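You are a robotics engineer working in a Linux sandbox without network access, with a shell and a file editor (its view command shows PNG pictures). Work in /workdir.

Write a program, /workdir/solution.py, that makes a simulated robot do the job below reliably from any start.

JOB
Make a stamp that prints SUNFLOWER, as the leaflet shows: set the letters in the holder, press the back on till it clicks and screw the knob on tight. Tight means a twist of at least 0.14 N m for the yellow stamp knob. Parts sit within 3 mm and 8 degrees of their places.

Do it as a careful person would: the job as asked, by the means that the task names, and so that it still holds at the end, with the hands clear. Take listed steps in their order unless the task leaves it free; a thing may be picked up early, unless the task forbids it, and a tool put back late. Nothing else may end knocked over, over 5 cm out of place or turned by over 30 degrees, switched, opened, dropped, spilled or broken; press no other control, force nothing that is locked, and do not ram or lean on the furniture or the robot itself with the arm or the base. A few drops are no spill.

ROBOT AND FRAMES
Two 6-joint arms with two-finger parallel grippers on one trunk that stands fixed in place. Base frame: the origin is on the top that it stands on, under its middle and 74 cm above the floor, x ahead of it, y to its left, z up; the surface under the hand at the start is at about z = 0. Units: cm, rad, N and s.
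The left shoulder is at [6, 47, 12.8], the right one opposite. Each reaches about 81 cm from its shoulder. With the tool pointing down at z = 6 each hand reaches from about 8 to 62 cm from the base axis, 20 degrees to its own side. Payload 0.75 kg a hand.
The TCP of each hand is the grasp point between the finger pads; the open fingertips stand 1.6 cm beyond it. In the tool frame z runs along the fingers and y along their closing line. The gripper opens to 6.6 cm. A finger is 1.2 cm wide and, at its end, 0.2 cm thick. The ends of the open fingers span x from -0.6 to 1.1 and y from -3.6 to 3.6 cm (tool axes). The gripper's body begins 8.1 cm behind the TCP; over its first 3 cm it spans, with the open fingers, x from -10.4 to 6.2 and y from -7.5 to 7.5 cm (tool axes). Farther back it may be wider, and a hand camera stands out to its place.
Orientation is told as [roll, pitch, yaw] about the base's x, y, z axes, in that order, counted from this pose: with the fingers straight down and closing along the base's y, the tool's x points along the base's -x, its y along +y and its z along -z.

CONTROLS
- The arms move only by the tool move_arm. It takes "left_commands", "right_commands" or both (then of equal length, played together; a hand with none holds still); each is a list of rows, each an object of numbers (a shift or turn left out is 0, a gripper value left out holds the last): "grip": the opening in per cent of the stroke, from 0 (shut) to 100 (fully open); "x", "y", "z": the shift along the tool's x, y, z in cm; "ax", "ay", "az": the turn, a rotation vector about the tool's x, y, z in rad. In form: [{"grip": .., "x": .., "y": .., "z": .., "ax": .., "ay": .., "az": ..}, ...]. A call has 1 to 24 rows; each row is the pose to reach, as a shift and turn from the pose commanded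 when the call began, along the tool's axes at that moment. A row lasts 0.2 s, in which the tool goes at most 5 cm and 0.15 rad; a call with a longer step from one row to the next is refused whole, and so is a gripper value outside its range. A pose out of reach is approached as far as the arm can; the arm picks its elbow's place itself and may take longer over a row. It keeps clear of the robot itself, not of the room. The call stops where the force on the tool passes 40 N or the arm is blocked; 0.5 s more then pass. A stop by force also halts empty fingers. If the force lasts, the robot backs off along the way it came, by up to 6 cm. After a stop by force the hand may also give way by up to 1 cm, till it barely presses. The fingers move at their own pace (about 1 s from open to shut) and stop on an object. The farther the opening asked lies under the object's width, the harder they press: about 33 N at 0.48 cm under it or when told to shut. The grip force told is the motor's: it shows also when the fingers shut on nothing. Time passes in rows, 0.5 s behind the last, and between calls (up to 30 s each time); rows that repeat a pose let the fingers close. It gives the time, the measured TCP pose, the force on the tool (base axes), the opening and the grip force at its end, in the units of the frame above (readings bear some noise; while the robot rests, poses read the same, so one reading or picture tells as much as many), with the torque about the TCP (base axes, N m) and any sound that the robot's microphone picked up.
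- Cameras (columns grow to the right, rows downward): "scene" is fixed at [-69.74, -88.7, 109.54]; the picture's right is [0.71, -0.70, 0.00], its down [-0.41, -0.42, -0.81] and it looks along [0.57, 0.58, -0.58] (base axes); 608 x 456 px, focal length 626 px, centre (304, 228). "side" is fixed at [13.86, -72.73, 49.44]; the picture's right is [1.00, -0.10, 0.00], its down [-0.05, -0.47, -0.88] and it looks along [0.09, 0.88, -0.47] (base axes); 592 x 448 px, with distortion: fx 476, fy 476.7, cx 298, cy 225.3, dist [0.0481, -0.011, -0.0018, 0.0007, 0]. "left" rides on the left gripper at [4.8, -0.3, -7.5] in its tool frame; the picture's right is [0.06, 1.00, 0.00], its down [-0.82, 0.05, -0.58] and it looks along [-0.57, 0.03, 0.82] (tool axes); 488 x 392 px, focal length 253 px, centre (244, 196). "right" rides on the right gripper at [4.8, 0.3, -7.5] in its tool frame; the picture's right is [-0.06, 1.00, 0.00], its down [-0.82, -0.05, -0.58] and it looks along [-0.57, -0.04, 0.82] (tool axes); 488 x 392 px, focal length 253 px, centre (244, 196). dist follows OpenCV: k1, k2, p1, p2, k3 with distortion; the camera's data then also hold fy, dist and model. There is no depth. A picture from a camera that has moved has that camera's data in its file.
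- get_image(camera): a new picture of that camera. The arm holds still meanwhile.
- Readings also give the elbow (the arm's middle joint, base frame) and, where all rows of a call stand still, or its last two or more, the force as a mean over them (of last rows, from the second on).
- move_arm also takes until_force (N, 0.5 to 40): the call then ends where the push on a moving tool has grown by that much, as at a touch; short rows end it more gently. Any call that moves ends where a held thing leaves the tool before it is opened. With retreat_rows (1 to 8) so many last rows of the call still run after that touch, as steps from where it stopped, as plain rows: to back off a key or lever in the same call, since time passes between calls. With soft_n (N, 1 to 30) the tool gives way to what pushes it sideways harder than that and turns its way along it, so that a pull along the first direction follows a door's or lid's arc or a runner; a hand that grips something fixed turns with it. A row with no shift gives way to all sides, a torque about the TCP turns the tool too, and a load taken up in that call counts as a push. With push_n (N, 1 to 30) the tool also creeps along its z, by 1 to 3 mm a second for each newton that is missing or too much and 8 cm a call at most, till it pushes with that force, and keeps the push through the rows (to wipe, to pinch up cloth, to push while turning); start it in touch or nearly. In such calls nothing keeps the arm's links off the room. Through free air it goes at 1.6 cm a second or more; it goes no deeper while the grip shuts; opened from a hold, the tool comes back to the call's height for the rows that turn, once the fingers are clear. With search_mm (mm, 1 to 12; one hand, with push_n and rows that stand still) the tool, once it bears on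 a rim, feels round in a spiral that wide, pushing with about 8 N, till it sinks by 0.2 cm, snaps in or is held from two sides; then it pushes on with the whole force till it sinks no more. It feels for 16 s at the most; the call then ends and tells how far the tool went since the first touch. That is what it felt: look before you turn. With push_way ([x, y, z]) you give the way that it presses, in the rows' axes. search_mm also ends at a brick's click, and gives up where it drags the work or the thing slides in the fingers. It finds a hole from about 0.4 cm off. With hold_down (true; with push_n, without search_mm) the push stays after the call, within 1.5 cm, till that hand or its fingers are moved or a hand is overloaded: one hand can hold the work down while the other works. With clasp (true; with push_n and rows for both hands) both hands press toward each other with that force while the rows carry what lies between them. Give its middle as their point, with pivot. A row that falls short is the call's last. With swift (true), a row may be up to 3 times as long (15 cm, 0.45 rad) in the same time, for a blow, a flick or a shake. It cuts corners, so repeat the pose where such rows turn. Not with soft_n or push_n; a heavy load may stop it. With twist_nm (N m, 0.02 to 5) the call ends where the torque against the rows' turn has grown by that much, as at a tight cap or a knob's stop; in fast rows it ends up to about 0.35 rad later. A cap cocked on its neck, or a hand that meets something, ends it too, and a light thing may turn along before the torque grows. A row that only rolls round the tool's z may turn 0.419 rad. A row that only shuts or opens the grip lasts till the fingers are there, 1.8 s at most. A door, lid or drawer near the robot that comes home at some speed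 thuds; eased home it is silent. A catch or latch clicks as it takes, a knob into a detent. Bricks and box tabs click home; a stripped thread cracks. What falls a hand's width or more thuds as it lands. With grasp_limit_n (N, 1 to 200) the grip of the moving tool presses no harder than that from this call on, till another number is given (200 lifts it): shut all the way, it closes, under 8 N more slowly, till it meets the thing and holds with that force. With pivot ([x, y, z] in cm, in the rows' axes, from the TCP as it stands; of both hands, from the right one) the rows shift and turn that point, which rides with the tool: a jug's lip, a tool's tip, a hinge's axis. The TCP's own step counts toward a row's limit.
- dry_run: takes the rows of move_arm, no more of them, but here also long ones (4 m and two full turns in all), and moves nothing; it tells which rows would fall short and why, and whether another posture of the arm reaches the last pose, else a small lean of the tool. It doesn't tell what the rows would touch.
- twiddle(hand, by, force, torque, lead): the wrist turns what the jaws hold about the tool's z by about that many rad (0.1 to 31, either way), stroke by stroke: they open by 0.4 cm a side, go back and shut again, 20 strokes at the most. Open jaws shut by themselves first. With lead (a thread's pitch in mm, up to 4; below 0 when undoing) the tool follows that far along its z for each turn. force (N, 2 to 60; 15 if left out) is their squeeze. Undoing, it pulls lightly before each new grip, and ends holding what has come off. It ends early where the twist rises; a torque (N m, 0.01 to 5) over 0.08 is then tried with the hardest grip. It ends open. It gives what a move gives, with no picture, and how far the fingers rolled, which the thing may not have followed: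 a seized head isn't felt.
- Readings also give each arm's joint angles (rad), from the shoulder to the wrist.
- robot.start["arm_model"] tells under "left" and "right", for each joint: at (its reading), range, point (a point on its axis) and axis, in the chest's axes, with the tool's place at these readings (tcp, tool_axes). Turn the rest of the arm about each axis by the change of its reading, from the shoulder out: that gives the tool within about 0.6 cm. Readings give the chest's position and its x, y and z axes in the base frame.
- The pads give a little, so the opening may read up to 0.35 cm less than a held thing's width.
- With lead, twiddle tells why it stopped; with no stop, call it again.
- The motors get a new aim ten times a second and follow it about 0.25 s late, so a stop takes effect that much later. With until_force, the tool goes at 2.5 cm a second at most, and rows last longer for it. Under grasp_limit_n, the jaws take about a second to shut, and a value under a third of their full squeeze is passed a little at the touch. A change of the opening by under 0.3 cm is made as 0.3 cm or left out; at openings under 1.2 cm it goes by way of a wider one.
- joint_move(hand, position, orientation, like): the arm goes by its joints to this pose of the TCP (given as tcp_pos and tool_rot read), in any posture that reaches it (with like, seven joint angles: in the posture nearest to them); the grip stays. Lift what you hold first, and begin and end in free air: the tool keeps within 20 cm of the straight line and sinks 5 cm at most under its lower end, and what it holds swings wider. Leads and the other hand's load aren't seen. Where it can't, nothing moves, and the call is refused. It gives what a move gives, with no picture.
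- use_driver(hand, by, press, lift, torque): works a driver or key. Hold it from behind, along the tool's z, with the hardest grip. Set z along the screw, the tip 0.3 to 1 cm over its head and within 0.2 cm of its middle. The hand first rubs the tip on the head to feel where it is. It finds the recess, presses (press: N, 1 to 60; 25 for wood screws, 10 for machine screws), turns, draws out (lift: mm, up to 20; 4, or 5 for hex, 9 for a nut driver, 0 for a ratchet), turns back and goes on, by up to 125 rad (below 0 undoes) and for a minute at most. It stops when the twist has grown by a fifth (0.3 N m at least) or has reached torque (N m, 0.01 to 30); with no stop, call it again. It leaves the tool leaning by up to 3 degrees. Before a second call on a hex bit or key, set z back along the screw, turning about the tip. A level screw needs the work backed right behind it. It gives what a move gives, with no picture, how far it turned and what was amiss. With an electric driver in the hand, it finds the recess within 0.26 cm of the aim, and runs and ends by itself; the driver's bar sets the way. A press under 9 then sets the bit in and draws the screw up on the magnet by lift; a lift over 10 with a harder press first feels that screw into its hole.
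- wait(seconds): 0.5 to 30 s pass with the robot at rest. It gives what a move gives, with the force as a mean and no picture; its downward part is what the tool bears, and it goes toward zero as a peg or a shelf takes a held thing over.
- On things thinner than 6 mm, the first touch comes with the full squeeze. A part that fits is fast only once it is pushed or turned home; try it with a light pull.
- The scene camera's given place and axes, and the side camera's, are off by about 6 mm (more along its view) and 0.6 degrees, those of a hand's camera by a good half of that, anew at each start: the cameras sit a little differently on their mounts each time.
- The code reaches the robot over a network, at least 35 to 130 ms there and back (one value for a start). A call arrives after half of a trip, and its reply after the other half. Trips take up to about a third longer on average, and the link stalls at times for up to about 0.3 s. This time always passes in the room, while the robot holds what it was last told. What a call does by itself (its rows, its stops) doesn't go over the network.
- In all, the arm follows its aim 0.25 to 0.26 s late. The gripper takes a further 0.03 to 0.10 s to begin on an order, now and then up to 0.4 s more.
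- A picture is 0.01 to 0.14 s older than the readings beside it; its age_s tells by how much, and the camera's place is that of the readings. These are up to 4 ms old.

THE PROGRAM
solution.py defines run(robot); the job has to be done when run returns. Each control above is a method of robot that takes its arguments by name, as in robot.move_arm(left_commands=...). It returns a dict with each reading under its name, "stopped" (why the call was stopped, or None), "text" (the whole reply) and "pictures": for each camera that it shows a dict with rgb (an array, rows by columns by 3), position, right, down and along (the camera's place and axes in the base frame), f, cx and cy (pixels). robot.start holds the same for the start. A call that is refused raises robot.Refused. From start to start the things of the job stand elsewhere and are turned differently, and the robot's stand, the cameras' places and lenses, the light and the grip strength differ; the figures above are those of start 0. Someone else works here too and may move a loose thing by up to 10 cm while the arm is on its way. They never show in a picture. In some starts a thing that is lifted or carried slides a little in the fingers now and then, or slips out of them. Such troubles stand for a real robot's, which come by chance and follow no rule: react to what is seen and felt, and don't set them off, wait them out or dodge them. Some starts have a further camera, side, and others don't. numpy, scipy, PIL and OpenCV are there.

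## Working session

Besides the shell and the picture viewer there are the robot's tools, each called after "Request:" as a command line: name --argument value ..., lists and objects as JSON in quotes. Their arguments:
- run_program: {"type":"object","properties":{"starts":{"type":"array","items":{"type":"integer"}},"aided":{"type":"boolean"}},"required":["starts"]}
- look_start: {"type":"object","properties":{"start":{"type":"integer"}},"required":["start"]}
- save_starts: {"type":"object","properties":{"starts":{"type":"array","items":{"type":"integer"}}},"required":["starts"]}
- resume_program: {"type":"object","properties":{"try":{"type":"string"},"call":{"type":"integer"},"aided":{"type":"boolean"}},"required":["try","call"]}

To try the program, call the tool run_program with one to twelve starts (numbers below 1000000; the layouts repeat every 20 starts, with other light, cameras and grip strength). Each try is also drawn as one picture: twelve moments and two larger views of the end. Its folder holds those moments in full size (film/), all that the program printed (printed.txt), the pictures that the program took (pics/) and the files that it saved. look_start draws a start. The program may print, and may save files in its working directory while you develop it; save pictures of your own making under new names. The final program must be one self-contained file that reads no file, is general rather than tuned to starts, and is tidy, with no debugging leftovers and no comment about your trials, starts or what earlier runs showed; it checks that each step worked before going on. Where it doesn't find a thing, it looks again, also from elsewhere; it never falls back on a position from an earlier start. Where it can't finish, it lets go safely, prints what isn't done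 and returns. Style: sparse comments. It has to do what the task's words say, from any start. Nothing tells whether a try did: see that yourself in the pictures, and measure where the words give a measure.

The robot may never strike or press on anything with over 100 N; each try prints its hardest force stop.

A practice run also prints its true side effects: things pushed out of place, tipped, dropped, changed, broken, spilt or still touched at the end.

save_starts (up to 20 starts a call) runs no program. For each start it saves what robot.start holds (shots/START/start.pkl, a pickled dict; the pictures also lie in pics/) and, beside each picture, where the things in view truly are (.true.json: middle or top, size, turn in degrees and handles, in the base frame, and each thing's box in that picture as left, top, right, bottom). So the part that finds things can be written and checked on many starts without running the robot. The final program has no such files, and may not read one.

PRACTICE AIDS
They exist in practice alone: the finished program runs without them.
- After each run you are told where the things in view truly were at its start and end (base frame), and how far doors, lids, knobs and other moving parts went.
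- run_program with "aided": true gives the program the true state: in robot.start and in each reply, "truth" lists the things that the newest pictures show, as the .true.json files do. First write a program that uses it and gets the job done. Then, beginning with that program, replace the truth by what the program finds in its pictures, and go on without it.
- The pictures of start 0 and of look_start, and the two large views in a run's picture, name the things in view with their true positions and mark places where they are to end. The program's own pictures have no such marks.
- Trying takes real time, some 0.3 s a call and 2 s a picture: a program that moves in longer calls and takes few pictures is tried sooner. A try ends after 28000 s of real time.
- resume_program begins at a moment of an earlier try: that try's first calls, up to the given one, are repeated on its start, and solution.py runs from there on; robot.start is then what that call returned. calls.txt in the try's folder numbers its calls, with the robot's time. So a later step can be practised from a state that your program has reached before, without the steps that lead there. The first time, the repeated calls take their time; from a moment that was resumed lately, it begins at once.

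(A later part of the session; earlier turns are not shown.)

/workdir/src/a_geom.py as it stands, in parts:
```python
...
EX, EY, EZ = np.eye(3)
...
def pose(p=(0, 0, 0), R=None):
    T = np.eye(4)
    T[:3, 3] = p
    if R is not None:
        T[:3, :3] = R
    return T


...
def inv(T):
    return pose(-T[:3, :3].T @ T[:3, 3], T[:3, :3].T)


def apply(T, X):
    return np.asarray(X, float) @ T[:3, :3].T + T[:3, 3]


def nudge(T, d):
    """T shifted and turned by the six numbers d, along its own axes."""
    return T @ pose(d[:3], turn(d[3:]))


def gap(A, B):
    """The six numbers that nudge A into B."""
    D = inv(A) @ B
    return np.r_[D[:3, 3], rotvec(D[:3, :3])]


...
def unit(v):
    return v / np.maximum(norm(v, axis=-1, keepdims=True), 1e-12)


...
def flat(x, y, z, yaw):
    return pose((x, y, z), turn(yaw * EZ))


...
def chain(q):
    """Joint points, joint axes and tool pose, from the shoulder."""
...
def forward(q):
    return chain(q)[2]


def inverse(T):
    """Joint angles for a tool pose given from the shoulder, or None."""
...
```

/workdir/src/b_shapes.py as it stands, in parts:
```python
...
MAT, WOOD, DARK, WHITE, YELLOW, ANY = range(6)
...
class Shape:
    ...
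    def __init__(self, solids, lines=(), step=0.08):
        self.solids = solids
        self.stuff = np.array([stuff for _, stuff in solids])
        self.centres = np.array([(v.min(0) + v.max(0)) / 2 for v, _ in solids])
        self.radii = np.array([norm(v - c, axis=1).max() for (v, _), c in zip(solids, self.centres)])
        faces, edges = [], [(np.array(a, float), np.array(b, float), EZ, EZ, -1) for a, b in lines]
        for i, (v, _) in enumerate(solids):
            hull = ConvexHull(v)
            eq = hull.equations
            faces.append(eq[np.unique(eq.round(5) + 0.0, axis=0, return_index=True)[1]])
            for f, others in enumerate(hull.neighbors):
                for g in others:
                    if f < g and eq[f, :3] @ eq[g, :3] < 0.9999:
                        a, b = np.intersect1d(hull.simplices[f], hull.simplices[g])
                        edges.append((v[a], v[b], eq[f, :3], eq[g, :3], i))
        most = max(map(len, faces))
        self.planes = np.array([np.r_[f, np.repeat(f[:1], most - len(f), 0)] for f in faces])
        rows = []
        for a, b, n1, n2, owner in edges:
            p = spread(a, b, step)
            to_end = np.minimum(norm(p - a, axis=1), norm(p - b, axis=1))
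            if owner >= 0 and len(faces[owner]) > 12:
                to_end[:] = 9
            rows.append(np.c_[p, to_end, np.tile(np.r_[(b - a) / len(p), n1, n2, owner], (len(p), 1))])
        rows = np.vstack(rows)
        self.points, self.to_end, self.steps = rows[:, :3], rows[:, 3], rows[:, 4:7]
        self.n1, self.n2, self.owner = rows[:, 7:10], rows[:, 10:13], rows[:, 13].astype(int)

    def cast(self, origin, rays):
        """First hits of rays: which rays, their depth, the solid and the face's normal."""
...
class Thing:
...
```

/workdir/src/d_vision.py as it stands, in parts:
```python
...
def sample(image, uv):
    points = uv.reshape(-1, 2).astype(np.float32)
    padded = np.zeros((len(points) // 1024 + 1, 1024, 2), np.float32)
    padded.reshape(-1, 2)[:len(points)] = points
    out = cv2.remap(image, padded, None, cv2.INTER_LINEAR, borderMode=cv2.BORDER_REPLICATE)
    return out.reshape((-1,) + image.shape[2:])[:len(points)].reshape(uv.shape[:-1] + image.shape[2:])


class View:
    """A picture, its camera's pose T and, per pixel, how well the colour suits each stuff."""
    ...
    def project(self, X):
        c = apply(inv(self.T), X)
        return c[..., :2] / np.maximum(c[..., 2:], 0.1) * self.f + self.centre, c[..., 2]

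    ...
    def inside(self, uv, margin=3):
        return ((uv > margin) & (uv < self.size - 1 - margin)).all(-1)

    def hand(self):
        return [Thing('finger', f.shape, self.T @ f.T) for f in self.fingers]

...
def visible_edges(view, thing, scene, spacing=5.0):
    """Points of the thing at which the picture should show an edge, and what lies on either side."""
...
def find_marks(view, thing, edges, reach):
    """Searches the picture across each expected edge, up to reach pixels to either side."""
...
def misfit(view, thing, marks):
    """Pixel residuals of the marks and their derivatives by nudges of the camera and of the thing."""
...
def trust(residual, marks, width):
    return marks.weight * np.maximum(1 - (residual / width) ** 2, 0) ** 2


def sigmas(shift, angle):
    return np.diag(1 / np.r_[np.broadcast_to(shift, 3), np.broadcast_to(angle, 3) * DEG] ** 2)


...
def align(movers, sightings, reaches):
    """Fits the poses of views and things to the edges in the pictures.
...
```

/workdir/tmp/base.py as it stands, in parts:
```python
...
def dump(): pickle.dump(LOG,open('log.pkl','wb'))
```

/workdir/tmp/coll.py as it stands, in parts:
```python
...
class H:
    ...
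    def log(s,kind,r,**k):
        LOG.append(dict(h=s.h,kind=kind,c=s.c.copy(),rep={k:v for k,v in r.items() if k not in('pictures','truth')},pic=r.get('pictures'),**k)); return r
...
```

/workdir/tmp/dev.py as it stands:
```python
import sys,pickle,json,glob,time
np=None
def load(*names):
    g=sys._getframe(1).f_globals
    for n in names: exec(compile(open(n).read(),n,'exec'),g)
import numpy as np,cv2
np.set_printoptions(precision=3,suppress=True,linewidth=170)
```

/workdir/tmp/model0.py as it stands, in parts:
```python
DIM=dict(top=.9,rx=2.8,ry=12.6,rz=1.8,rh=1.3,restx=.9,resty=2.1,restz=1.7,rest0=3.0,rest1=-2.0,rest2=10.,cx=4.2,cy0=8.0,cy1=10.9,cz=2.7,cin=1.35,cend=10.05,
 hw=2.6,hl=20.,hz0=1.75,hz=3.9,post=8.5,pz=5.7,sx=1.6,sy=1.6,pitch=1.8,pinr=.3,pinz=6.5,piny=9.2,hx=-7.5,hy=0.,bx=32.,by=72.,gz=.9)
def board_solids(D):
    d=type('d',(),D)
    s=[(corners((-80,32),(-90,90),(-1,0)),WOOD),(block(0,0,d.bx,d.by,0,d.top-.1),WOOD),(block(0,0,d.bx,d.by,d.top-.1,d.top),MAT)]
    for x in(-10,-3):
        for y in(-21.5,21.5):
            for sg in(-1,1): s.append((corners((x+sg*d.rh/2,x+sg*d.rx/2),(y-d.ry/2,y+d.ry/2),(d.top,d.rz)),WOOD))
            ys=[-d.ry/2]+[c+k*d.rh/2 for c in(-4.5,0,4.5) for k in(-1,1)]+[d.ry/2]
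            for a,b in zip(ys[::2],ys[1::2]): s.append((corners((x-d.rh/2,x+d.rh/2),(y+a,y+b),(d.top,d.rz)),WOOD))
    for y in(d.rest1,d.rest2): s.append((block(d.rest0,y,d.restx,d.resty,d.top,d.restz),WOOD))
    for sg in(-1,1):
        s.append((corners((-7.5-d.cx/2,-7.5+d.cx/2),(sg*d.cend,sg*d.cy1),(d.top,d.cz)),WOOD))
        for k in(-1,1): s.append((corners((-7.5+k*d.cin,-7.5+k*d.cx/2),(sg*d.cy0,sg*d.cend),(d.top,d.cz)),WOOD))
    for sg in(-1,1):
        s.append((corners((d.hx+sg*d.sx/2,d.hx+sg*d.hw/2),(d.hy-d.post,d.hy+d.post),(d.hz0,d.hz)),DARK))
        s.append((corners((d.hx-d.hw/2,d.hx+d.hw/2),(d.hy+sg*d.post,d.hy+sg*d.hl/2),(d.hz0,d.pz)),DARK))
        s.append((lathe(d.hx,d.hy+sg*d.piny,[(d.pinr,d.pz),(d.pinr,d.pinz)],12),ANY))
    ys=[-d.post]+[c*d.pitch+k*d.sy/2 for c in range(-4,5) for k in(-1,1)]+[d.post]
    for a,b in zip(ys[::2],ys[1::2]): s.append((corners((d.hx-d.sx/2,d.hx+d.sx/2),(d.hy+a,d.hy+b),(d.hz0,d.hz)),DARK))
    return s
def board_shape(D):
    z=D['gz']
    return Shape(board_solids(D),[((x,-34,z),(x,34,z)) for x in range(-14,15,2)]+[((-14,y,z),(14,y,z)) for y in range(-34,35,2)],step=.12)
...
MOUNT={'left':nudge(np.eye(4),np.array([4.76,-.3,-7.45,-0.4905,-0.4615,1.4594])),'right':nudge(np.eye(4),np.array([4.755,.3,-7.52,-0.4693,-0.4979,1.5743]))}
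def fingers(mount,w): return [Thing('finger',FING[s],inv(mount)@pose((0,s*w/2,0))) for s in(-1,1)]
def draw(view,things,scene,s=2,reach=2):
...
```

View /workdir/tmp/a.png

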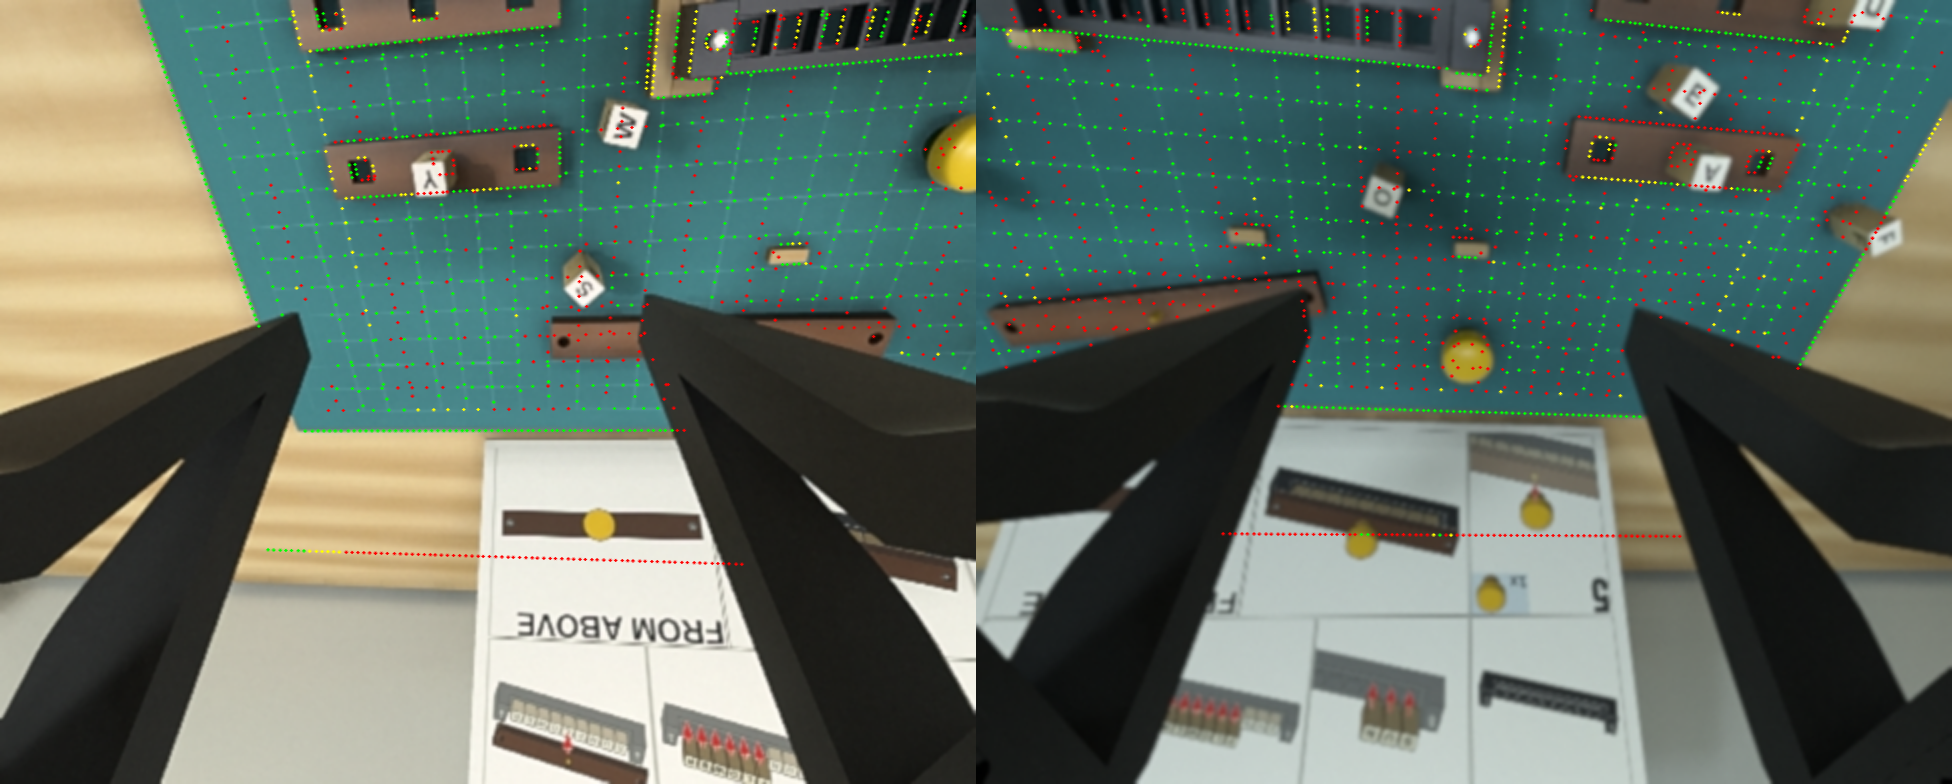

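```bash
cd /workdir; cat >> src/d_vision.py <<'E'


def search_pose(view, board, covariance, rng):
    """Coarse camera pose: the one, drawn around view.T, at which the mat's outline and colour fit best."""
    x, y = np.meshgrid(np.arange(-40, 40, 0.5), np.arange(-60, 60, 0.5))
    eye = view.T[:3, 3]
    ray, _, solid, _ = board.shape.cast(eye, np.c_[x.ravel(), y.ravel(), np.full(x.size, MAT_TOP)] - eye)
    chart = np.zeros(x.size, np.float32)
    chart[ray] = board.shape.stuff[solid] == MAT
    uv = rng.uniform(0, view.size - 1, (3000, 2))
    uv = uv[view.cast(uv, view.hand())[1] < 0]
    seen = sample(view.suits[..., MAT].copy(), uv)
    weight = 1 - 0.6 * sample(view.suits[..., DARK].copy(), uv)
    local = view.rays(uv) @ view.T[:3, :3]
    mean, spread_, prior = np.zeros(6), covariance, np.linalg.inv(covariance)
    for blur in (3, 3, 2, 2, 1.5, 1.5, 1, 1, 1, 1):
        smooth = cv2.GaussianBlur(chart.reshape(x.shape), (0, 0), blur)
        draws = rng.multivariate_normal(mean, spread_, 500)
        poses = np.array([nudge(view.T, d) for d in draws])
        rays = local @ poses[:, :3, :3].transpose(0, 2, 1)
        t = (MAT_TOP - poses[:, None, 2, 3:]) / np.minimum(rays[..., 2:], -1e-2)
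        expected = sample(smooth, (poses[:, None, :2, 3] + rays[..., :2] * t + [40, 60]).clip(0, 300) * 2)
        cost = (expected - seen) ** 2 @ weight + 0.5 * np.einsum('ni,ij,nj->n', draws, prior, draws)
        best = draws[np.argsort(cost)[:40]]
        spread_ = 0.7 * np.cov(best.T) + 0.3 * spread_
        mean = best.mean(0)
    return nudge(view.T, mean)
E
cat > tmp/t2.py <<'E'
from dev import *
load('src/a_geom.py','src/b_shapes.py','src/d_vision.py','tmp/model0.py')
MAT_TOP=.9
board=Thing('board',board_shape(DIM),np.eye(4)); rng=np.random.default_rng(0)
def predict(S,h,q,th):
    return pose(th[6:9])@S@forward(q+th[:6])@nudge(MOUNT[h],th[9:15])
PR=np.r_[[.04]*6,.3,.3,.3,.3,.3,.3,.006,.006,.006]
def jac(f,th): 
    T=f(th); return T,np.array([gap(T,f(th+1e-5*e))/1e-5 for e in np.eye(len(th))]).T
NOISE=np.linalg.inv(sigmas(.4,1.))
OUT=[]
for run,B in (('003_start0',(36.5,3)),('003_start17',(36.5,13)),('002_start0',(36.5,3))):
  L=pickle.load(open(f'runs/{run}/log.pkl','rb'))
  if run[:3]=='003': L=L[1]
  for h,sg in(('left',-1),('right',1)):
    S0=pose((6,-47*sg,12.8)); S=pose((-B[0],-B[1],0))@S0; th=np.zeros(15); P=np.diag(PR**2); o=''; hist=[]
    for e in L:
        if e['h']!=h: continue
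        if not e.get('pic'):
            w=e['rep'][h+'_width']; rep=e['rep']; hist.append((e.get('kind'),rep[h+'_joint angles'],e.get('c'))); continue
        if h not in e['pic']: continue
        v=View(e['pic'][h]); v.fingers=fingers(MOUNT[h],w)
        q=inverse(inv(S0)@v.told@inv(MOUNT[h]))
        T,J=jac(lambda t:predict(S,h,q,t),th); C=J@P@J.T+NOISE; v.T=T
        v.T=search_pose(v,board,C,rng)
        H,sh=align([(v,T,np.linalg.inv(C))],[(v,board,[])],(8,5,3,2))
        ok=sh[0,0]>.4 and sh[0,1]>150
        o+=' %.2f'%sh[0,0]+('' if ok else '!')
        if ok:
            K=P@J.T@np.linalg.inv(C); th=th+K@gap(T,v.T); P=P-K@J@P
            OUT.append(dict(run=run,h=h,q=q,T=v.T,H=H,pic=e['pic'][h],w=w,rep=rep,hist=list(hist),S=S,share=sh[0]))
    print(run,h,o,'\n',th)
pickle.dump(OUT,open('tmp/loc.pkl','wb'))
E
sed -i 's/corners((-80,32),(-90,90),(-1,0))/corners((-200,200),(-200,200),(-1,0))/' tmp/model0.py; sed -i 's/            p = spread(a, b, step)/            p = spread(a, b, step if norm(b - a) < 100 else 200)/' src/b_shapes.py; time python3 tmp/t2.py
```

```text
003_start0 left  0.67 0.65 0.65 0.67 0.66 0.48 0.52 0.48 0.43 0.57 0.57 0.58 0.57 0.67 0.69 0.64 0.65 0.64 0.63 0.59 0.59 0.58 0.53 0.58 0.56 0.69 0.67 0.67 0.66 0.68 0.71 0.67 0.67 0.62 0.60 0.64 0.63 0.66 0.67 0.68 0.62 0.63 0.60 0.62 0.61 0.65 0.64 0.69 0.64 0.72 0.75 0.76 0.76 0.62 0.61 0.61 0.61 0.63 0.64 0.66 0.63 
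 [ 0.018 -0.001 -0.009 -0.052  0.03  -0.011  0.337  0.204 -0.023  0.176 -0.173 -0.459 -0.004  0.001  0.   ]
003_start0 right  0.75 0.74 0.72 0.73 0.72 0.81 0.79 0.82 0.81 0.75 0.76 0.76 0.76 0.78 0.77 0.74 0.81 0.66 0.65 0.65 0.67 0.61 0.59 0.60 0.57 0.75 0.79 0.76 0.75 0.91 0.91 0.88 0.88 0.62 0.63 0.57 0.63 0.80 0.85 0.80 0.87 0.95 0.94 0.95 0.95 0.76 0.76 0.75 0.76 0.74 0.73 0.69 0.71 0.77 0.77 0.78 0.78 0.80 0.83 0.81 0.75 
 [ 0.009  0.017 -0.018 -0.048  0.082  0.025  0.789  0.172 -0.013  0.252 -0.237 -0.032  0.003  0.003  0.002]
003_start17 left  0.60 0.60 0.60 0.61 0.61 0.75 0.76 0.74 0.74 0.60 0.64 0.72 0.71 0.59 0.62 0.58 0.57 0.63 0.61 0.69 0.67 0.70 0.70 0.65 0.67 0.64 0.60 0.56 0.57 0.72 0.73 0.71 0.71 0.58 0.57 0.57 0.60 0.61 0.61 0.61 0.62 0.60 0.61 0.57 0.58 0.74 0.76 0.76 0.74 0.73 0.72 0.75 0.72 0.66 0.66 0.68 0.67 0.71 0.75 0.71 0.71 
 [-0.01   0.001  0.005  0.029 -0.021  0.007 -0.285 -0.151  0.111 -0.027 -0.007 -0.311  0.004 -0.001 -0.   ]
003_start17 right  0.70 0.68 0.68 0.70 0.68 0.75 0.73 0.74 0.76 0.91 0.92 0.88 0.91 0.74 0.72 0.73 0.73 0.81 0.80 0.77 0.80 0.52 0.67 0.64 0.63 0.95 0.95 0.94 0.96 0.67 0.64 0.60 0.66 0.66 0.66 0.64 0.65 0.81 0.82 0.79 0.82 0.69 0.64 0.68 0.66 0.76 0.73 0.79 0.79 0.75 0.73 0.72 0.74 0.62 0.62 0.61 0.57 0.73 0.73 0.64 0.71 
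 [ 0.004  0.001  0.001 -0.011  0.001  0.004 -0.108  0.203  0.058  0.082 -0.022 -0.263 -0.008  0.    -0.   ]
002_start0 left  0.93! 0.94 0.64 0.26! 0.39! 0.70 
 [ 0.017 -0.013  0.01  -0.042  0.018 -0.015 -0.031  0.01  -0.026  0.015 -0.032 -0.202 -0.     0.    -0.   ]
002_start0 right  0.79 1.00! 1.00! 0.51 0.45 0.71 0.71 
 [-0.005  0.019 -0.015 -0.04   0.066  0.012  0.091  0.14   0.1    0.172  0.042 -0.099  0.003  0.001  0.   ]
real	2m28.954s
user	4m48.192s
sys	0m6.537s
```

```bash
cd /workdir; cat > tmp/ba.py <<'E'
from scipy.spatial import cKDTree
def bundle(views,things,D,keys,build,iters=(3,2,1.5,1.5),fixcam=False,extra=True,scene_of=None):
    """things: list of (Thing, kind, free pose, view filter); build[kind](D)->(solids,shape fn)"""
    for reach in iters:
        shapes={k:b[1](D) for k,b in build.items()}; maps={}
        for k,b in build.items():
            s0=b[0](D); A=np.zeros((len(keys),len(s0),4,3))
            for i,key in enumerate(keys):
                s1=b[0]({**D,key:D[key]+1e-3})
                for j,((v0,_),(v1,_)) in enumerate(zip(s0,s1)):
                    if np.abs(v1-v0).max()>0: A[i,j]=np.linalg.lstsq(np.c_[v0,np.ones(len(v0))],(v1-v0)/1e-3,rcond=None)[0]
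            sh=shapes[k]; dP=np.einsum('nk,inkj->nij',np.c_[sh.points,np.ones(len(sh.points))],A[:,sh.owner]); dP[sh.owner<0]=0
            if 'gz' in keys: dP[sh.owner<0,keys.index('gz'),2]=1
            maps[k]=(cKDTree(sh.points),dP)
        for t in things: t.shape=shapes[t.kind]
        free=[t for t in things if t.free is not None]; nk=len(keys); ng=nk+3+4+6*len(free)
        Hg=np.eye(ng)*1e-0; bg=np.zeros(ng); Hg[nk:nk+3,nk:nk+3]=np.diag([1e2,1e-1,1e-1]) if extra else np.eye(3)*1e12; back=[]; rr={}
        for i,t in enumerate(free):
            s=slice(nk+7+6*i,nk+13+6*i); Hg[s,s]=t.free
        for v in views:
            Js=[];rs=[];ws=[]; sc=[t for t in things if t.run in(None,v.run)]
            for t in sc:
                e=visible_edges(v,t,sc,5 if t.kind=='board' else 3)
                if len(e.points)<5: continue
                m=find_marks(v,t,e,reach); r,Jc,Jt=misfit(v,t,m); J=np.zeros((len(r),ng+6)); J[:,ng:]=Jc
                J[:,:nk]=np.einsum('nij,nj->ni',maps[t.kind][1][maps[t.kind][0].query(e.points)[1]],Jt[:,:3])
                uv=v.project(apply(t.T,e.points))[0]
                J[:,nk]=((uv-v.centre)*m.across).sum(1); J[:,nk+1:nk+3]=m.across
                l=np.log(sample(v.rgb,m.uv+2*m.across).mean(1)+8)-np.log(sample(v.rgb,m.uv-2*m.across).mean(1)+8)
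                J[:,nk+3+v.cam]=-l*~e.line   # edge shifted toward the dark side by bias*contrast
                if t.free is not None: i=free.index(t); J[:,nk+7+6*i:nk+13+6*i]=Jt
                Js.append(J);rs.append(r);ws.append(trust(r,m,reach)); rr.setdefault(t.kind,[]).append(r[m.weight>.1])
            if not Js: continue
            J=np.vstack(Js);r=np.concatenate(rs);w=np.concatenate(ws)*4
            H=J.T*w@J; b=-J.T@(w*r); Hc=np.linalg.inv(H[ng:,ng:]+sigmas(.3,1)*(1e9 if fixcam else 1))
            Hg+=H[:ng,:ng]-H[:ng,ng:]@Hc@H[ng:,:ng]; bg+=b[:ng]-H[:ng,ng:]@Hc@b[ng:]; back.append((v,Hc,H[ng:,:ng],b[ng:]))
        x=np.linalg.solve(Hg,bg); sd=np.sqrt(np.diag(np.linalg.inv(Hg)))
        for v,Hc,B,b in back: v.T=nudge(v.T,Hc@(b-B@x))
        for i,t in enumerate(free): t.T=nudge(t.T,x[nk+7+6*i:nk+13+6*i])
        for i,k in enumerate(keys): D[k]+=x[i]
        print('reach',reach,{k:round(float(np.median(np.abs(np.concatenate(r)))),3) for k,r in rr.items()},'f,cx,cy,bias',x[nk:nk+7])
    print(', '.join('%s=%.3f'%(k,D[k])+('(%.2f)'%sd[i] if sd[i]>.01 else '') for i,k in enumerate(keys)))
def mk(kind,T,free=None,run=None,name=None):
    t=Thing(name or kind,None,T); t.kind=kind; t.free=free; t.run=run; return t
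E
cat > tmp/t3.py <<'E'
from dev import *
load('src/a_geom.py','src/b_shapes.py','src/d_vision.py','tmp/model0.py','tmp/ba.py')
O=pickle.load(open('tmp/loc.pkl','rb')); V=[]
for o in O[::3]+O[-8:]:
    v=View(o['pic']); v.T=o['T']; v.fingers=fingers(MOUNT[o['h']],o['w']); v.run=o['run']; v.cam=(o['h']=='right')+2*('17' in o['run']); V.append(v)
keys=[k for k in DIM if k not in('gz',)]
b=mk('board',np.eye(4))
bundle(V,[b],DIM,keys,{'board':(board_solids,board_shape)},iters=(4,3,3,2,2,1.5,1.5))
pickle.dump(DIM,open('tmp/DIM.pkl','wb'))
cv2.imwrite('tmp/a.png',np.hstack([draw(V[i],[b],[],3)[:800,200:1200] for i in(-1,-7)]))
E
time python3 tmp/t3.py
```

```text
reach 4 {'board': 0.277} f,cx,cy,bias [0.    0.05  0.134 0.245 0.17  0.06  0.184]
reach 3 {'board': 0.186} f,cx,cy,bias [0.001 0.007 0.201 0.313 0.169 0.08  0.209]
reach 3 {'board': 0.187} f,cx,cy,bias [0.001 0.004 0.177 0.318 0.178 0.087 0.213]
reach 2 {'board': 0.174} f,cx,cy,bias [0.001 0.002 0.168 0.354 0.196 0.119 0.235]
reach 2 {'board': 0.171} f,cx,cy,bias [ 0.001 -0.011  0.153  0.356  0.193  0.121  0.235]
reach 1.5 {'board': 0.165} f,cx,cy,bias [ 0.001 -0.004  0.137  0.356  0.204  0.129  0.23 ]
reach 1.5 {'board': 0.161} f,cx,cy,bias [ 0.    -0.008  0.13   0.358  0.208  0.132  0.229]
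top=0.877, rx=2.783, ry=12.576, rz=1.988, rh=1.250, restx=0.755, resty=1.954(0.02), restz=1.641(0.01), rest0=3.034, rest1=-2.488(0.01), rest2=10.515(0.02), cx=4.169, cy0=8.219, cy1=10.971, cz=2.665, cin=1.371, cend=10.071, hw=2.602, hl=19.958, hz0=1.718, hz=3.512, post=8.424, pz=5.509, sx=1.557, sy=1.561, pitch=1.749, pinr=0.341, pinz=6.380, piny=9.198, hx=-7.490, hy=0.002, bx=31.927, by=71.943
real	0m21.901s
user	0m40.365s
sys	0m1.253s
```

View /workdir/tmp/a.png

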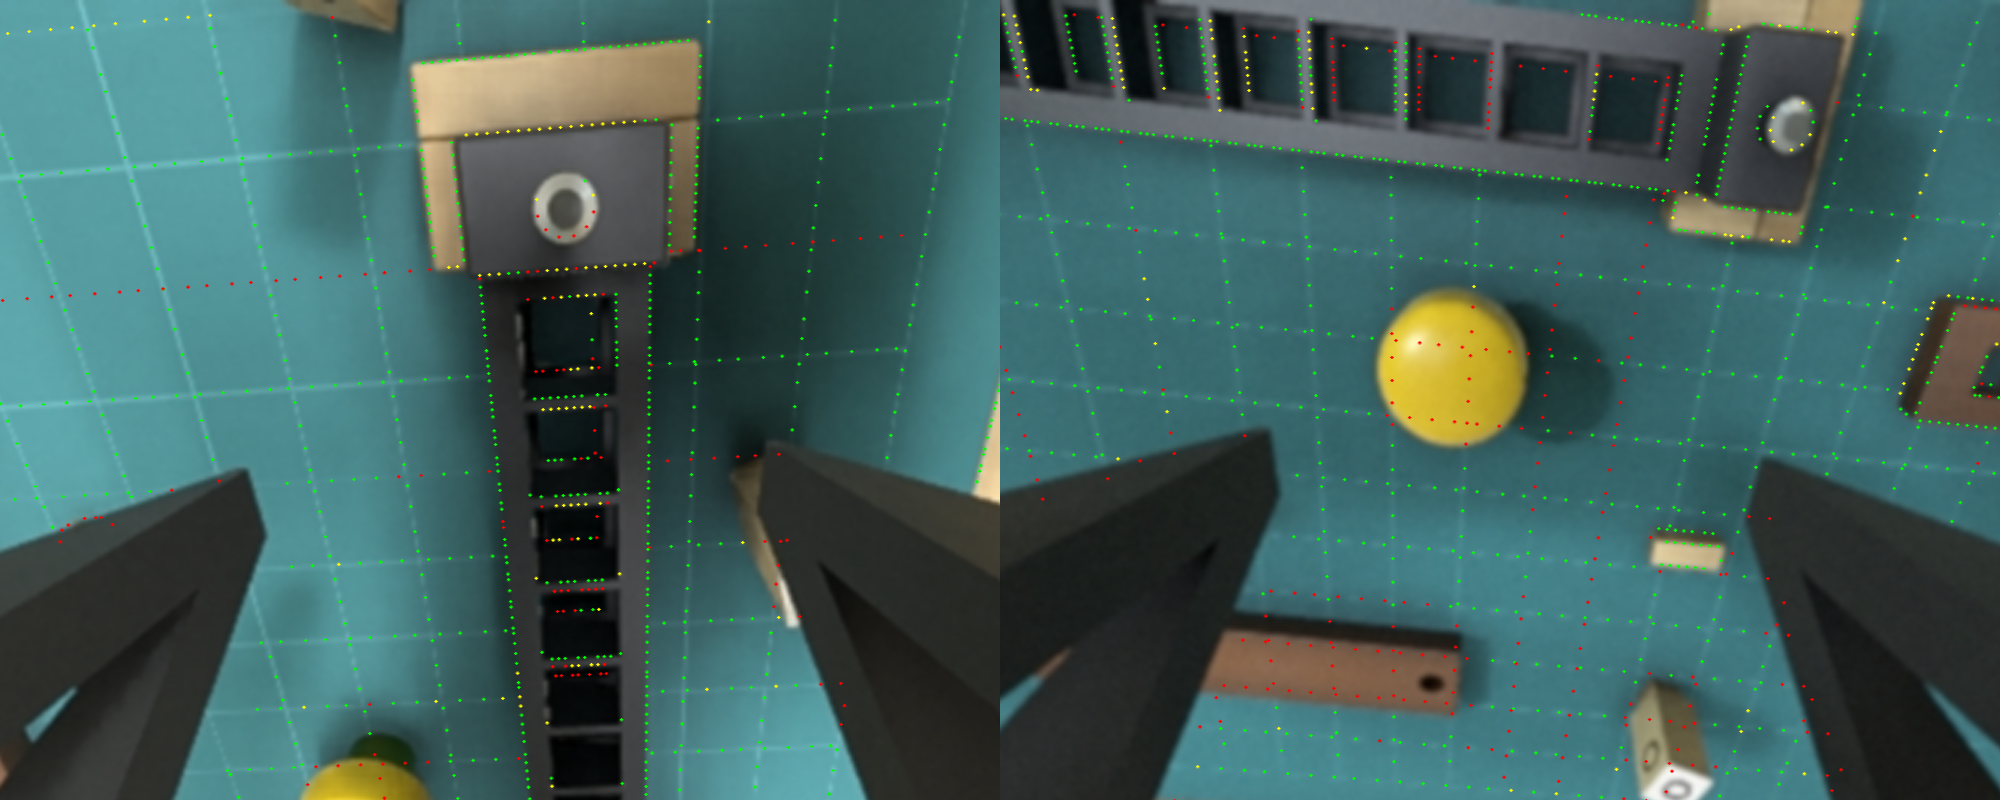

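```bash
cd /workdir; cat > tmp/t4.py <<'E'
from dev import *
load('src/a_geom.py','src/b_shapes.py','src/d_vision.py','tmp/model0.py')
DIM.update(rz=2.0,rh=1.26,restx=.8,resty=2.,restz=1.68,rest1=-2.5,rest2=10.5,cy0=8.2,cy1=11.,cz=2.68,cin=1.36,cend=10.06,hz0=1.72,hz=3.52,post=8.42,pz=5.52,sx=1.57,sy=1.57,pitch=1.75,pinr=.32,pinz=6.4,top=.89)
pickle.dump(DIM,open('tmp/DIM.pkl','wb'))
board=Thing('board',board_shape(DIM),np.eye(4))
O=pickle.load(open('tmp/loc.pkl','rb'))
for o in O:
    v=View(o['pic']); v.T=o['T']; v.fingers=fingers(MOUNT[o['h']],o['w'])
    o['H'],sh=align([(v,v.T,sigmas(1,2))],[(v,board,[])],(2,2)); o['T']=v.T
pickle.dump(O,open('tmp/loc.pkl','wb'))
E
python3 tmp/t4.py
cat > tmp/t5.py <<'E'
from dev import *
load('src/a_geom.py','src/b_shapes.py','src/d_vision.py','tmp/model0.py')
np.set_printoptions(precision=1,suppress=True,linewidth=170)
from scipy.optimize import least_squares
O=pickle.load(open('tmp/loc.pkl','rb'))
def grav(q):
    P,A,T=chain(q)
    ms=[(0.8,(P[1]+P[2])*.6),(0.7,(P[2]+P[3])/2),(0.9,P[4]+T[:3,2]*9-T[:3,0]*1.5)]; first=[0,0,1,2,2,2]
    return np.array([sum(m*9.81*np.cross(c-P[j],-EZ)@A[j]/100 for m,c in ms[first[j]:]) for j in range(6)])
for run in('003_start0','003_start17'):
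  for h in('left','right'):
    D=[o for o in O if o['run']==run and o['h']==h]; S=D[0]['S']; S0=pose((6,47 if h=='left' else -47,12.8))
    for o in D: o['g']=grav(o['q']); o['e']=inverse(inv(S0)@o['hist'][-1][2])-o['q']
    def pred(x,o,mode):
        dq=x[:6]+(mode>0)*x[15:21]*o['g']+(mode>1)*x[21:27]*o['e']+(mode>2)*x[27:33]*np.tanh(o['g']/.1)+(mode>3)*(x[33:39]*np.sin(o['q'])+x[39:45]*np.cos(o['q']))
        return pose(x[6:9])@S@forward(o['q']+dq)@nudge(MOUNT[h],x[9:15])
    PR=np.r_[[.05]*6,.3,.3,.3,.3,.3,.3,.006,.006,.006,[.03]*6,[1]*6,[.01]*6,[.02]*12]
    for mode in (0,1,2,3,4):
        f=lambda x:np.array([gap(pred(x,o,mode),o['T']) for o in D])
        s=least_squares(lambda x:np.r_[(f(x)/[.1,.1,.1,.003,.003,.003]).ravel(),x/PR],np.zeros(45),max_nfev=4)
        r=f(s.x); print(run,h,mode,'mm',r[:,:3].std(0)*10,'mrad',r[:,3:].std(0)*1000)
    print('off',s.x[:6]*1000,'base',s.x[6:9]*10,'mount',s.x[9:12]*10,s.x[12:15]*1000,'\nflex',s.x[15:21]*1000,'e',s.x[21:27],'bl',s.x[27:33]*1000,'sc',s.x[33:]*1000)
    if h=='left' and run=='003_start0':
      for o in D[:25]:
        qt=inverse(inv(pose(s.x[6:9])@S)@o['T']@inv(nudge(MOUNT[h],s.x[9:15])))
        print((qt-o['q'])*1000,o['e']*1000,o['g']*10,o['q'])
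E
python3 tmp/t5.py
```

```text
003_start0 left 0 mm [0.3 0.4 0.3] mrad [1.8 1.7 1.1]
003_start0 left 1 mm [0.4 0.4 0.3] mrad [1.6 1.2 0.8]
003_start0 left 2 mm [0.4 0.4 0.3] mrad [1.5 1.2 0.8]
003_start0 left 3 mm [0.4 0.4 0.3] mrad [1.4 1.2 0.9]
003_start0 left 4 mm [0.3 0.4 0.3] mrad [1.3 1.1 0.7]
off [ 19.3   3.7 -17.4 -51.5  33.  -11.5] base [ 3.5  3.1 -0.4] mount [ 1.9 -0.4 -6.2] [-2.   1.3  0.3] 
flex [ 0.  -2.   3.1  0.8 -5.5 -1.9] e [ 0.  0.  0. -0. -0. -0.] bl [ 0.   0.1 -0.7 -1.6 -1.7 -2.9] sc [  1.5   9.6   1.9  -3.2 -11.5   0.4  -4.2   7.8   0.9  -1.6   5.5  -0.8]
[ 14.6   1.1  -6.4 -51.4  23.  -13.6] [ -3.9   2.9 -17.7   2.5   3.5  -3.7] [ 0.  46.  37.3 -1.   0.7  0. ] [-0.9 -0.1  1.7 -0.   1.5 -0.9]
[ 14.4   0.6  -4.9 -51.2  21.5 -14.3] [-4.2 -3.7 -8.4  2.7 -1.1 -4.4] [ 0.  46.4 37.3 -1.   0.7  0. ] [-0.9 -0.   1.7 -0.   1.5 -0.9]
[ 15.3   0.7  -4.9 -51.7  21.6 -13.3] [-3.5 -4.4 -6.4  2.6 -3.6 -4. ] [ 0.  46.4 37.3 -1.   0.7  0. ] [-0.9 -0.   1.7 -0.   1.5 -0.9]
[ 15.9   1.9  -6.1 -52.1  22.1 -12.7] [-2.1 -4.1 -7.2  2.2  1.3 -3. ] [ 0.  46.4 37.3 -1.   0.7  0. ] [-0.9 -0.   1.7 -0.   1.5 -0.9]
[ 16.7   1.8  -6.1 -52.5  22.3 -11.7] [-1.8 -4.5 -6.6  2.2 -0.4 -2.9] [ 0.  46.5 37.3 -1.   0.7  0. ] [-0.9 -0.   1.7 -0.   1.5 -0.9]
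[ 17.4  -2.7  -1.6 -53.1  17.5 -11. ] [ -3.6  -5.4 -10.6   4.9  -4.2   0.1] [ 0.  81.6 38.8 -2.6  2.2 -0.2] [-1.3  0.6  0.9  0.2  1.5 -1.1]
[ 16.8  -1.9  -5.6 -53.2  21.1 -10.3] [ -2.3 -41.4 -11.   -1.3  -0.6  -1.6] [ 0.  80.5 38.6 -2.5  1.9 -0.1] [-1.3  0.5  1.   0.2  1.4 -1.2]
[ 17.4  -4.3   0.  -53.2  17.4 -11.2] [  0.8  -3.1 -20.6   0.9   8.3   2.5] [ 0.  83.4 38.6 -2.4  2.3 -0.2] [-1.3  0.6  0.8  0.2  1.5 -1.1]
[ 17.3  -2.5  -4.1 -53.5  19.8  -9.6] [ -1.2 -42.7  -4.6  -0.6  -0.8   2.3] [ 0.  83.6 38.8 -2.5  2.  -0.1] [-1.3  0.6  0.9  0.2  1.4 -1.2]
[ 14.5   2.5  -5.8 -53.5  23.6 -12. ] [  4.5 -29.7   2.  -10.8  -2.3   6.8] [ 0.  37.  35.9  2.7  0.1 -0.1] [-0.5 -0.2  2.  -0.2  1.3  1.3]
[ 15.5   2.2  -6.  -53.7  24.5 -11.1] [  0.9 -27.5  -0.3  -7.6  -1.3   8. ] [ 0.  35.1 36.1  2.9  0.3 -0.1] [-0.5 -0.2  2.  -0.2  1.3  1.3]
[ 14.9   1.5  -5.  -53.5  24.1 -11.7] [ -6.3 -16.9 -15.6  -2.1  10.4  -5. ] [ 0.  35.1 36.1  2.9  0.3 -0.1] [-0.5 -0.2  2.  -0.2  1.3  1.3]
[ 14.3   2.1  -5.4 -53.7  23.9 -12.2] [  1.7   1.7 -15.3  -4.7   0.6   2.6] [ 0.  38.  35.5  2.9 -0.  -0.1] [-0.5 -0.2  2.  -0.2  1.3  1.3]
[ 14.7   0.3  -3.8 -52.2  21.8 -12.7] [ -3.   -2.6 -12.   -5.4   3.1  -2.3] [ 0.  63.7 36.5  1.5 -0.2  0.1] [-0.8  0.3  1.4 -0.4  1.5 -1.7]
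[ 14.9   0.7  -4.3 -52.6  22.5 -12.4] [ -4.2  -1.5 -13.9  -1.6   6.   -1.8] [ 0.  65.2 36.4  1.5 -0.3  0.1] [-0.8  0.3  1.4 -0.3  1.5 -1.7]
[ 15.6   1.3  -5.4 -53.2  24.1 -12. ] [  4.   -5.3 -10.4 -10.8  -5.5   6. ] [ 0.  67.4 36.5  1.6 -0.2  0. ] [-0.8  0.3  1.3 -0.4  1.5 -1.6]
[ 16.6   2.2  -6.6 -53.8  24.7 -11.6] [ -1.1 -43.9   7.3  -3.5  -4.1   2.6] [ 0.  65.5 36.2  1.5 -0.3  0.1] [-0.8  0.3  1.4 -0.4  1.5 -1.6]
[ 15.   -2.3  -2.6 -53.   22.5 -11.3] [-4.  -6.3  2.5  2.3  2.5 -4.5] [ 0.  66.2 32.8  1.1 -2.9  0.4] [-1.   0.4  1.4 -0.2  1.5 -2.6]
[ 15.7  -1.6  -3.6 -54.5  23.1 -10.9] [-3.9 -4.8 -9.9  3.4  2.6 -1.8] [ 0.  68.2 32.9  1.1 -2.9  0.4] [-1.   0.4  1.4 -0.2  1.6 -2.7]
[ 15.6  -2.7  -2.4 -54.2  22.8 -10.2] [  2.5 -42.8   0.9  -0.2  -1.7   1.4] [ 0.  67.  31.9  1.  -3.2  0.4] [-1.   0.4  1.5 -0.2  1.5 -2.7]
[ 14.8  -2.5  -3.2 -52.6  22.6 -12.2] [  3.7 -41.3  -0.6  -5.8   7.5   2.7] [ 0.  66.7 31.9  1.  -3.2  0.4] [-1.   0.4  1.5 -0.2  1.5 -2.6]
[ 14.4  -2.8   1.  -50.2  16.3 -13.1] [  2.6  -7.  -12.7   0.   -0.5   3.2] [ 0.  74.4 36.9 -0.4  0.1  0. ] [-0.9  0.4  1.2 -0.1  1.6 -0.8]
[ 15.3  -0.5  -2.9 -51.6  19.6 -12.4] [-0.3 -9.3 -5.8  2.7  2.7 -6.3] [ 0.  75.5 37.  -0.4  0.3  0. ] [-0.9  0.5  1.1 -0.1  1.6 -0.8]
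[ 14.6  -3.4   1.5 -50.6  16.9 -12.8] [ -2.7 -19.  -11.4   1.7   7.1   4.4] [ 0.  75.2 36.7 -0.4 -0.1  0.1] [-0.9  0.5  1.1 -0.1  1.7 -0.8]
[ 14.5  -0.7  -2.8 -50.5  19.3 -13.2] [  4.4 -45.4   4.   -7.3  -6.2   2.6] [ 0.  75.1 36.7 -0.3  0.   0. ] [-0.9  0.5  1.2 -0.1  1.6 -0.7]
003_start0 right 0 mm [0.3 0.4 0.2] mrad [1.6 1.7 1.1]
003_start0 right 1 mm [0.3 0.4 0.3] mrad [1.5 1.5 1. ]
003_start0 right 2 mm [0.3 0.4 0.3] mrad [1.6 1.5 1. ]
003_start0 right 3 mm [0.3 0.4 0.3] mrad [1.6 1.4 1. ]
003_start0 right 4 mm [0.3 0.3 0.2] mrad [1.5 1.3 1.1]
off [ 15.7  13.  -10.8 -40.3  85.4  29.6] base [10.3  0.9 -1.1] mount [ 2.8 -2.2 -0.3] [4.2 2.4 1.6] 
flex [-0.  -0.4 -1.   0.1 -7.7 -3.4] e [ 0. -0.  0. -0. -0. -0.] bl [ 0.   0.5 -0.4 -1.4  1.4 -1.6] sc [-3.2 -2.6  0.8 -4.2 -2.8 -0.3  0.7  0.7  2.2 -6.2 -2.6  0.6]
003_start17 left 0 mm [0.3 0.4 0.3] mrad [0.8 1.  0.8]
003_start17 left 1 mm [0.3 0.4 0.3] mrad [0.7 0.9 0.6]
003_start17 left 2 mm [0.3 0.4 0.3] mrad [0.7 0.9 0.6]
003_start17 left 3 mm [0.3 0.4 0.3] mrad [0.6 0.8 0.6]
003_start17 left 4 mm [0.3 0.3 0.3] mrad [0.6 0.8 0.5]
off [-10.4   3.4  -4.1  25.4 -24.7   8.4] base [-4.6 -1.9  1.2] mount [-0.2  0.3 -3.7] [ 5.  -0.9 -0.4] 
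flex [-0.  -1.3  3.3  0.2  4.4  0.5] e [ 0. -0. -0. -0. -0.  0.] bl [ 0.   0.1 -0.2  0.1 -2.2  0.6] sc [-2.4  7.   0.5  2.5 -1.5 -0.2  2.1  4.3  3.1  5.6  1.9  1. ]
003_start17 right 0 mm [0.3 0.5 0.4] mrad [1.5 1.2 0.7]
003_start17 right 1 mm [0.3 0.5 0.4] mrad [1.4 1.1 0.7]
003_start17 right 2 mm [0.3 0.5 0.4] mrad [1.4 1.1 0.7]
003_start17 right 3 mm [0.4 0.5 0.4] mrad [1.3 1.  0.6]
003_start17 right 4 mm [0.3 0.5 0.4] mrad [1.3 1.  0.6]
off [  5.1   8.3 -18.9 -11.2  -6.    3.5] base [-1.8  1.   1.3] mount [ 0.9  0.1 -2.9] [-7.1 -0.2 -0.3] 
flex [ 0.  -1.6  5.4 -2.9 -0.7 -1.4] e [ 0. -0. -0. -0. -0.  0.] bl [ 0.   0.3 -0.8 -0.1 -2.2 -1.4] sc [ 0.6 11.9 -1.9 -0.1  5.   0.2 -2.5  4.3 -2.   0.5  1.2 -0.4]
```

```bash
cd /workdir; cat > tmp/t6.py <<'E'
from dev import *
load('src/a_geom.py','src/b_shapes.py','src/d_vision.py','tmp/model0.py')
from scipy.optimize import least_squares
O=pickle.load(open('tmp/loc.pkl','rb'))
V=[]; groups={}
def add(pic,key,h,w):
    v=View(pic); v.g=groups.setdefault(key,len(groups)); v.h=h; v.w=w; V.append(v)
for s in range(20):
    d=pickle.load(open(f'shots/{s}/start.pkl','rb'))
    for h in('left','right'): add(d['pictures'][h],(s,h),h,6.6)
for run,s in(('003_start0',0),('003_start17',17)):
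    for h in('left','right'):
        for o in [o for o in O if o['run']==run and o['h']==h][:4]: add(o['pic'],(s,h),h,o['w'])
# lines: outer front, inner far, tip, inner front(crease)
P=np.array([[.74,.1,1.6],[2.0,2.26,-4.0],[-.1,0,1.35],[-2.6,.7,-5.1],[.74,0.02,1.6]])
G=np.zeros((len(groups),6))
def seg(P,v,G):
    out=[]
    for s in(-1,1):
        X=P*[1,s,1]+[0,s*v.w/2,0]; c=apply(inv(nudge(MOUNT[v.h],G[v.g])),X); uv=c[:,:2]/c[:,2:]*v.f+v.centre
        out+=[(uv[0],uv[1]),(uv[2],uv[3]),(uv[4],uv[2])]
    return out
for reach in(14,8,4,2,2):
    M=[]
    for v in V:
        ms=[]
        for k,(a,b) in enumerate(seg(P,v,G)):
            t=np.linspace(.05,.9,14) if k%3<2 else np.linspace(.25,.75,4); p=a+(b-a)*t[:,None]; n=unit(b-a)[::-1]*[1,-1]; p=p[v.inside(p,6)]
            off=np.arange(-reach-1,reach+1.01,.25); pr=np.mean([sample(v.rgb,p[:,None]+off[:,None]*n+j*unit(b-a)) for j in(-1,0,1)],0).mean(2)
            g=(pr[:,8:]-pr[:,:-8])*[1,-1,-1,-1,1,1][k]*-1
            g=np.abs(g)*(np.minimum(pr[:,8:],pr[:,:-8])<90)
            i=g.argmax(1); ok=g.max(1)>20; ms.append((p+off[4:-4][i][:,None]*n)[ok])
        M.append(ms)
    def rv(P,G,v,ms): return np.concatenate([(m-a)@(unit(b-a)[::-1]*[1,-1]) for (a,b),m in zip(seg(P,v,G),ms)])
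    for it in range(3):
        n=15+G.size; H=np.zeros((n,n)); b=np.zeros(n)
        pr=np.r_[[1.]*15,np.tile(np.diag(sigmas(.25,.35)),len(G))]; pr[[2,5,11,14]]=1e6; H+=np.diag(pr); b[15:]-=pr[15:]*G.ravel(); R=[]
        H[0,0]+=1e4;H[12,12]+=1e4;H[0,12]-=1e4;H[12,0]-=1e4
        for v,ms in zip(V,M):
            r=rv(P,G,v,ms); J=np.zeros((len(r),n)); R.append(r)
            for i in range(15): P2=P.copy(); P2.flat[i]+=1e-4; J[:,i]=(rv(P2,G,v,ms)-r)/1e-4
            for i in range(6): G2=G.copy(); G2[v.g,i]+=1e-5; J[:,15+6*v.g+i]=(rv(P,G2,v,ms)-r)/1e-5
            w=1/(1+(r/(reach/5))**2); H+=J.T*w@J; b-=J.T@(w*r)
        x=np.linalg.solve(H,b); P=P+x[:15].reshape(5,3); G=G+x[15:].reshape(-1,6)
    print(reach,np.median(np.abs(np.concatenate(R))),P.round(2).tolist())
print('mean',G[0::2].mean(0),G[1::2].mean(0),'sd',G.std(0))
for k in((0,'left'),(0,'right'),(17,'left'),(17,'right')): print(k,G[groups[k]])
E
python3 tmp/t6.py
```

```text
14 0.15816466445841745 [[0.78, 0.18, 1.6], [1.91, 2.62, -4.0], [-0.19, -0.01, 1.5], [-2.6, 0.67, -5.1], [0.78, -0.0, 1.6]]
8 0.09917175706416032 [[0.79, 0.18, 1.6], [1.92, 2.64, -4.0], [-0.17, -0.01, 1.57], [-2.62, 0.68, -5.1], [0.79, 0.0, 1.6]]
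4 0.05484705339744167 [[0.79, 0.2, 1.6], [1.92, 2.64, -4.0], [-0.17, -0.01, 1.57], [-2.61, 0.68, -5.1], [0.79, 0.01, 1.6]]
2 0.03527207061644144 [[0.79, 0.19, 1.6], [1.92, 2.64, -4.0], [-0.17, -0.01, 1.57], [-2.62, 0.68, -5.1], [0.79, 0.0, 1.6]]
2 0.03194534354522217 [[0.79, 0.2, 1.6], [1.92, 2.64, -4.0], [-0.18, -0.01, 1.58], [-2.62, 0.68, -5.1], [0.79, 0.0, 1.6]]
mean [ 0.05   0.022 -0.017  0.     0.002 -0.   ] [-0.04  -0.026  0.032 -0.    -0.002 -0.   ] sd [0.241 0.195 0.337 0.003 0.003 0.002]
(0, 'left') [ 0.186 -0.041 -0.491 -0.001  0.005 -0.002]
(0, 'right') [ 0.26  -0.281  0.111  0.005  0.004 -0.003]
(17, 'left') [-0.036  0.049 -0.365  0.005  0.002  0.   ]
(17, 'right') [ 0.095  0.037 -0.203 -0.005 -0.003 -0.   ]
```

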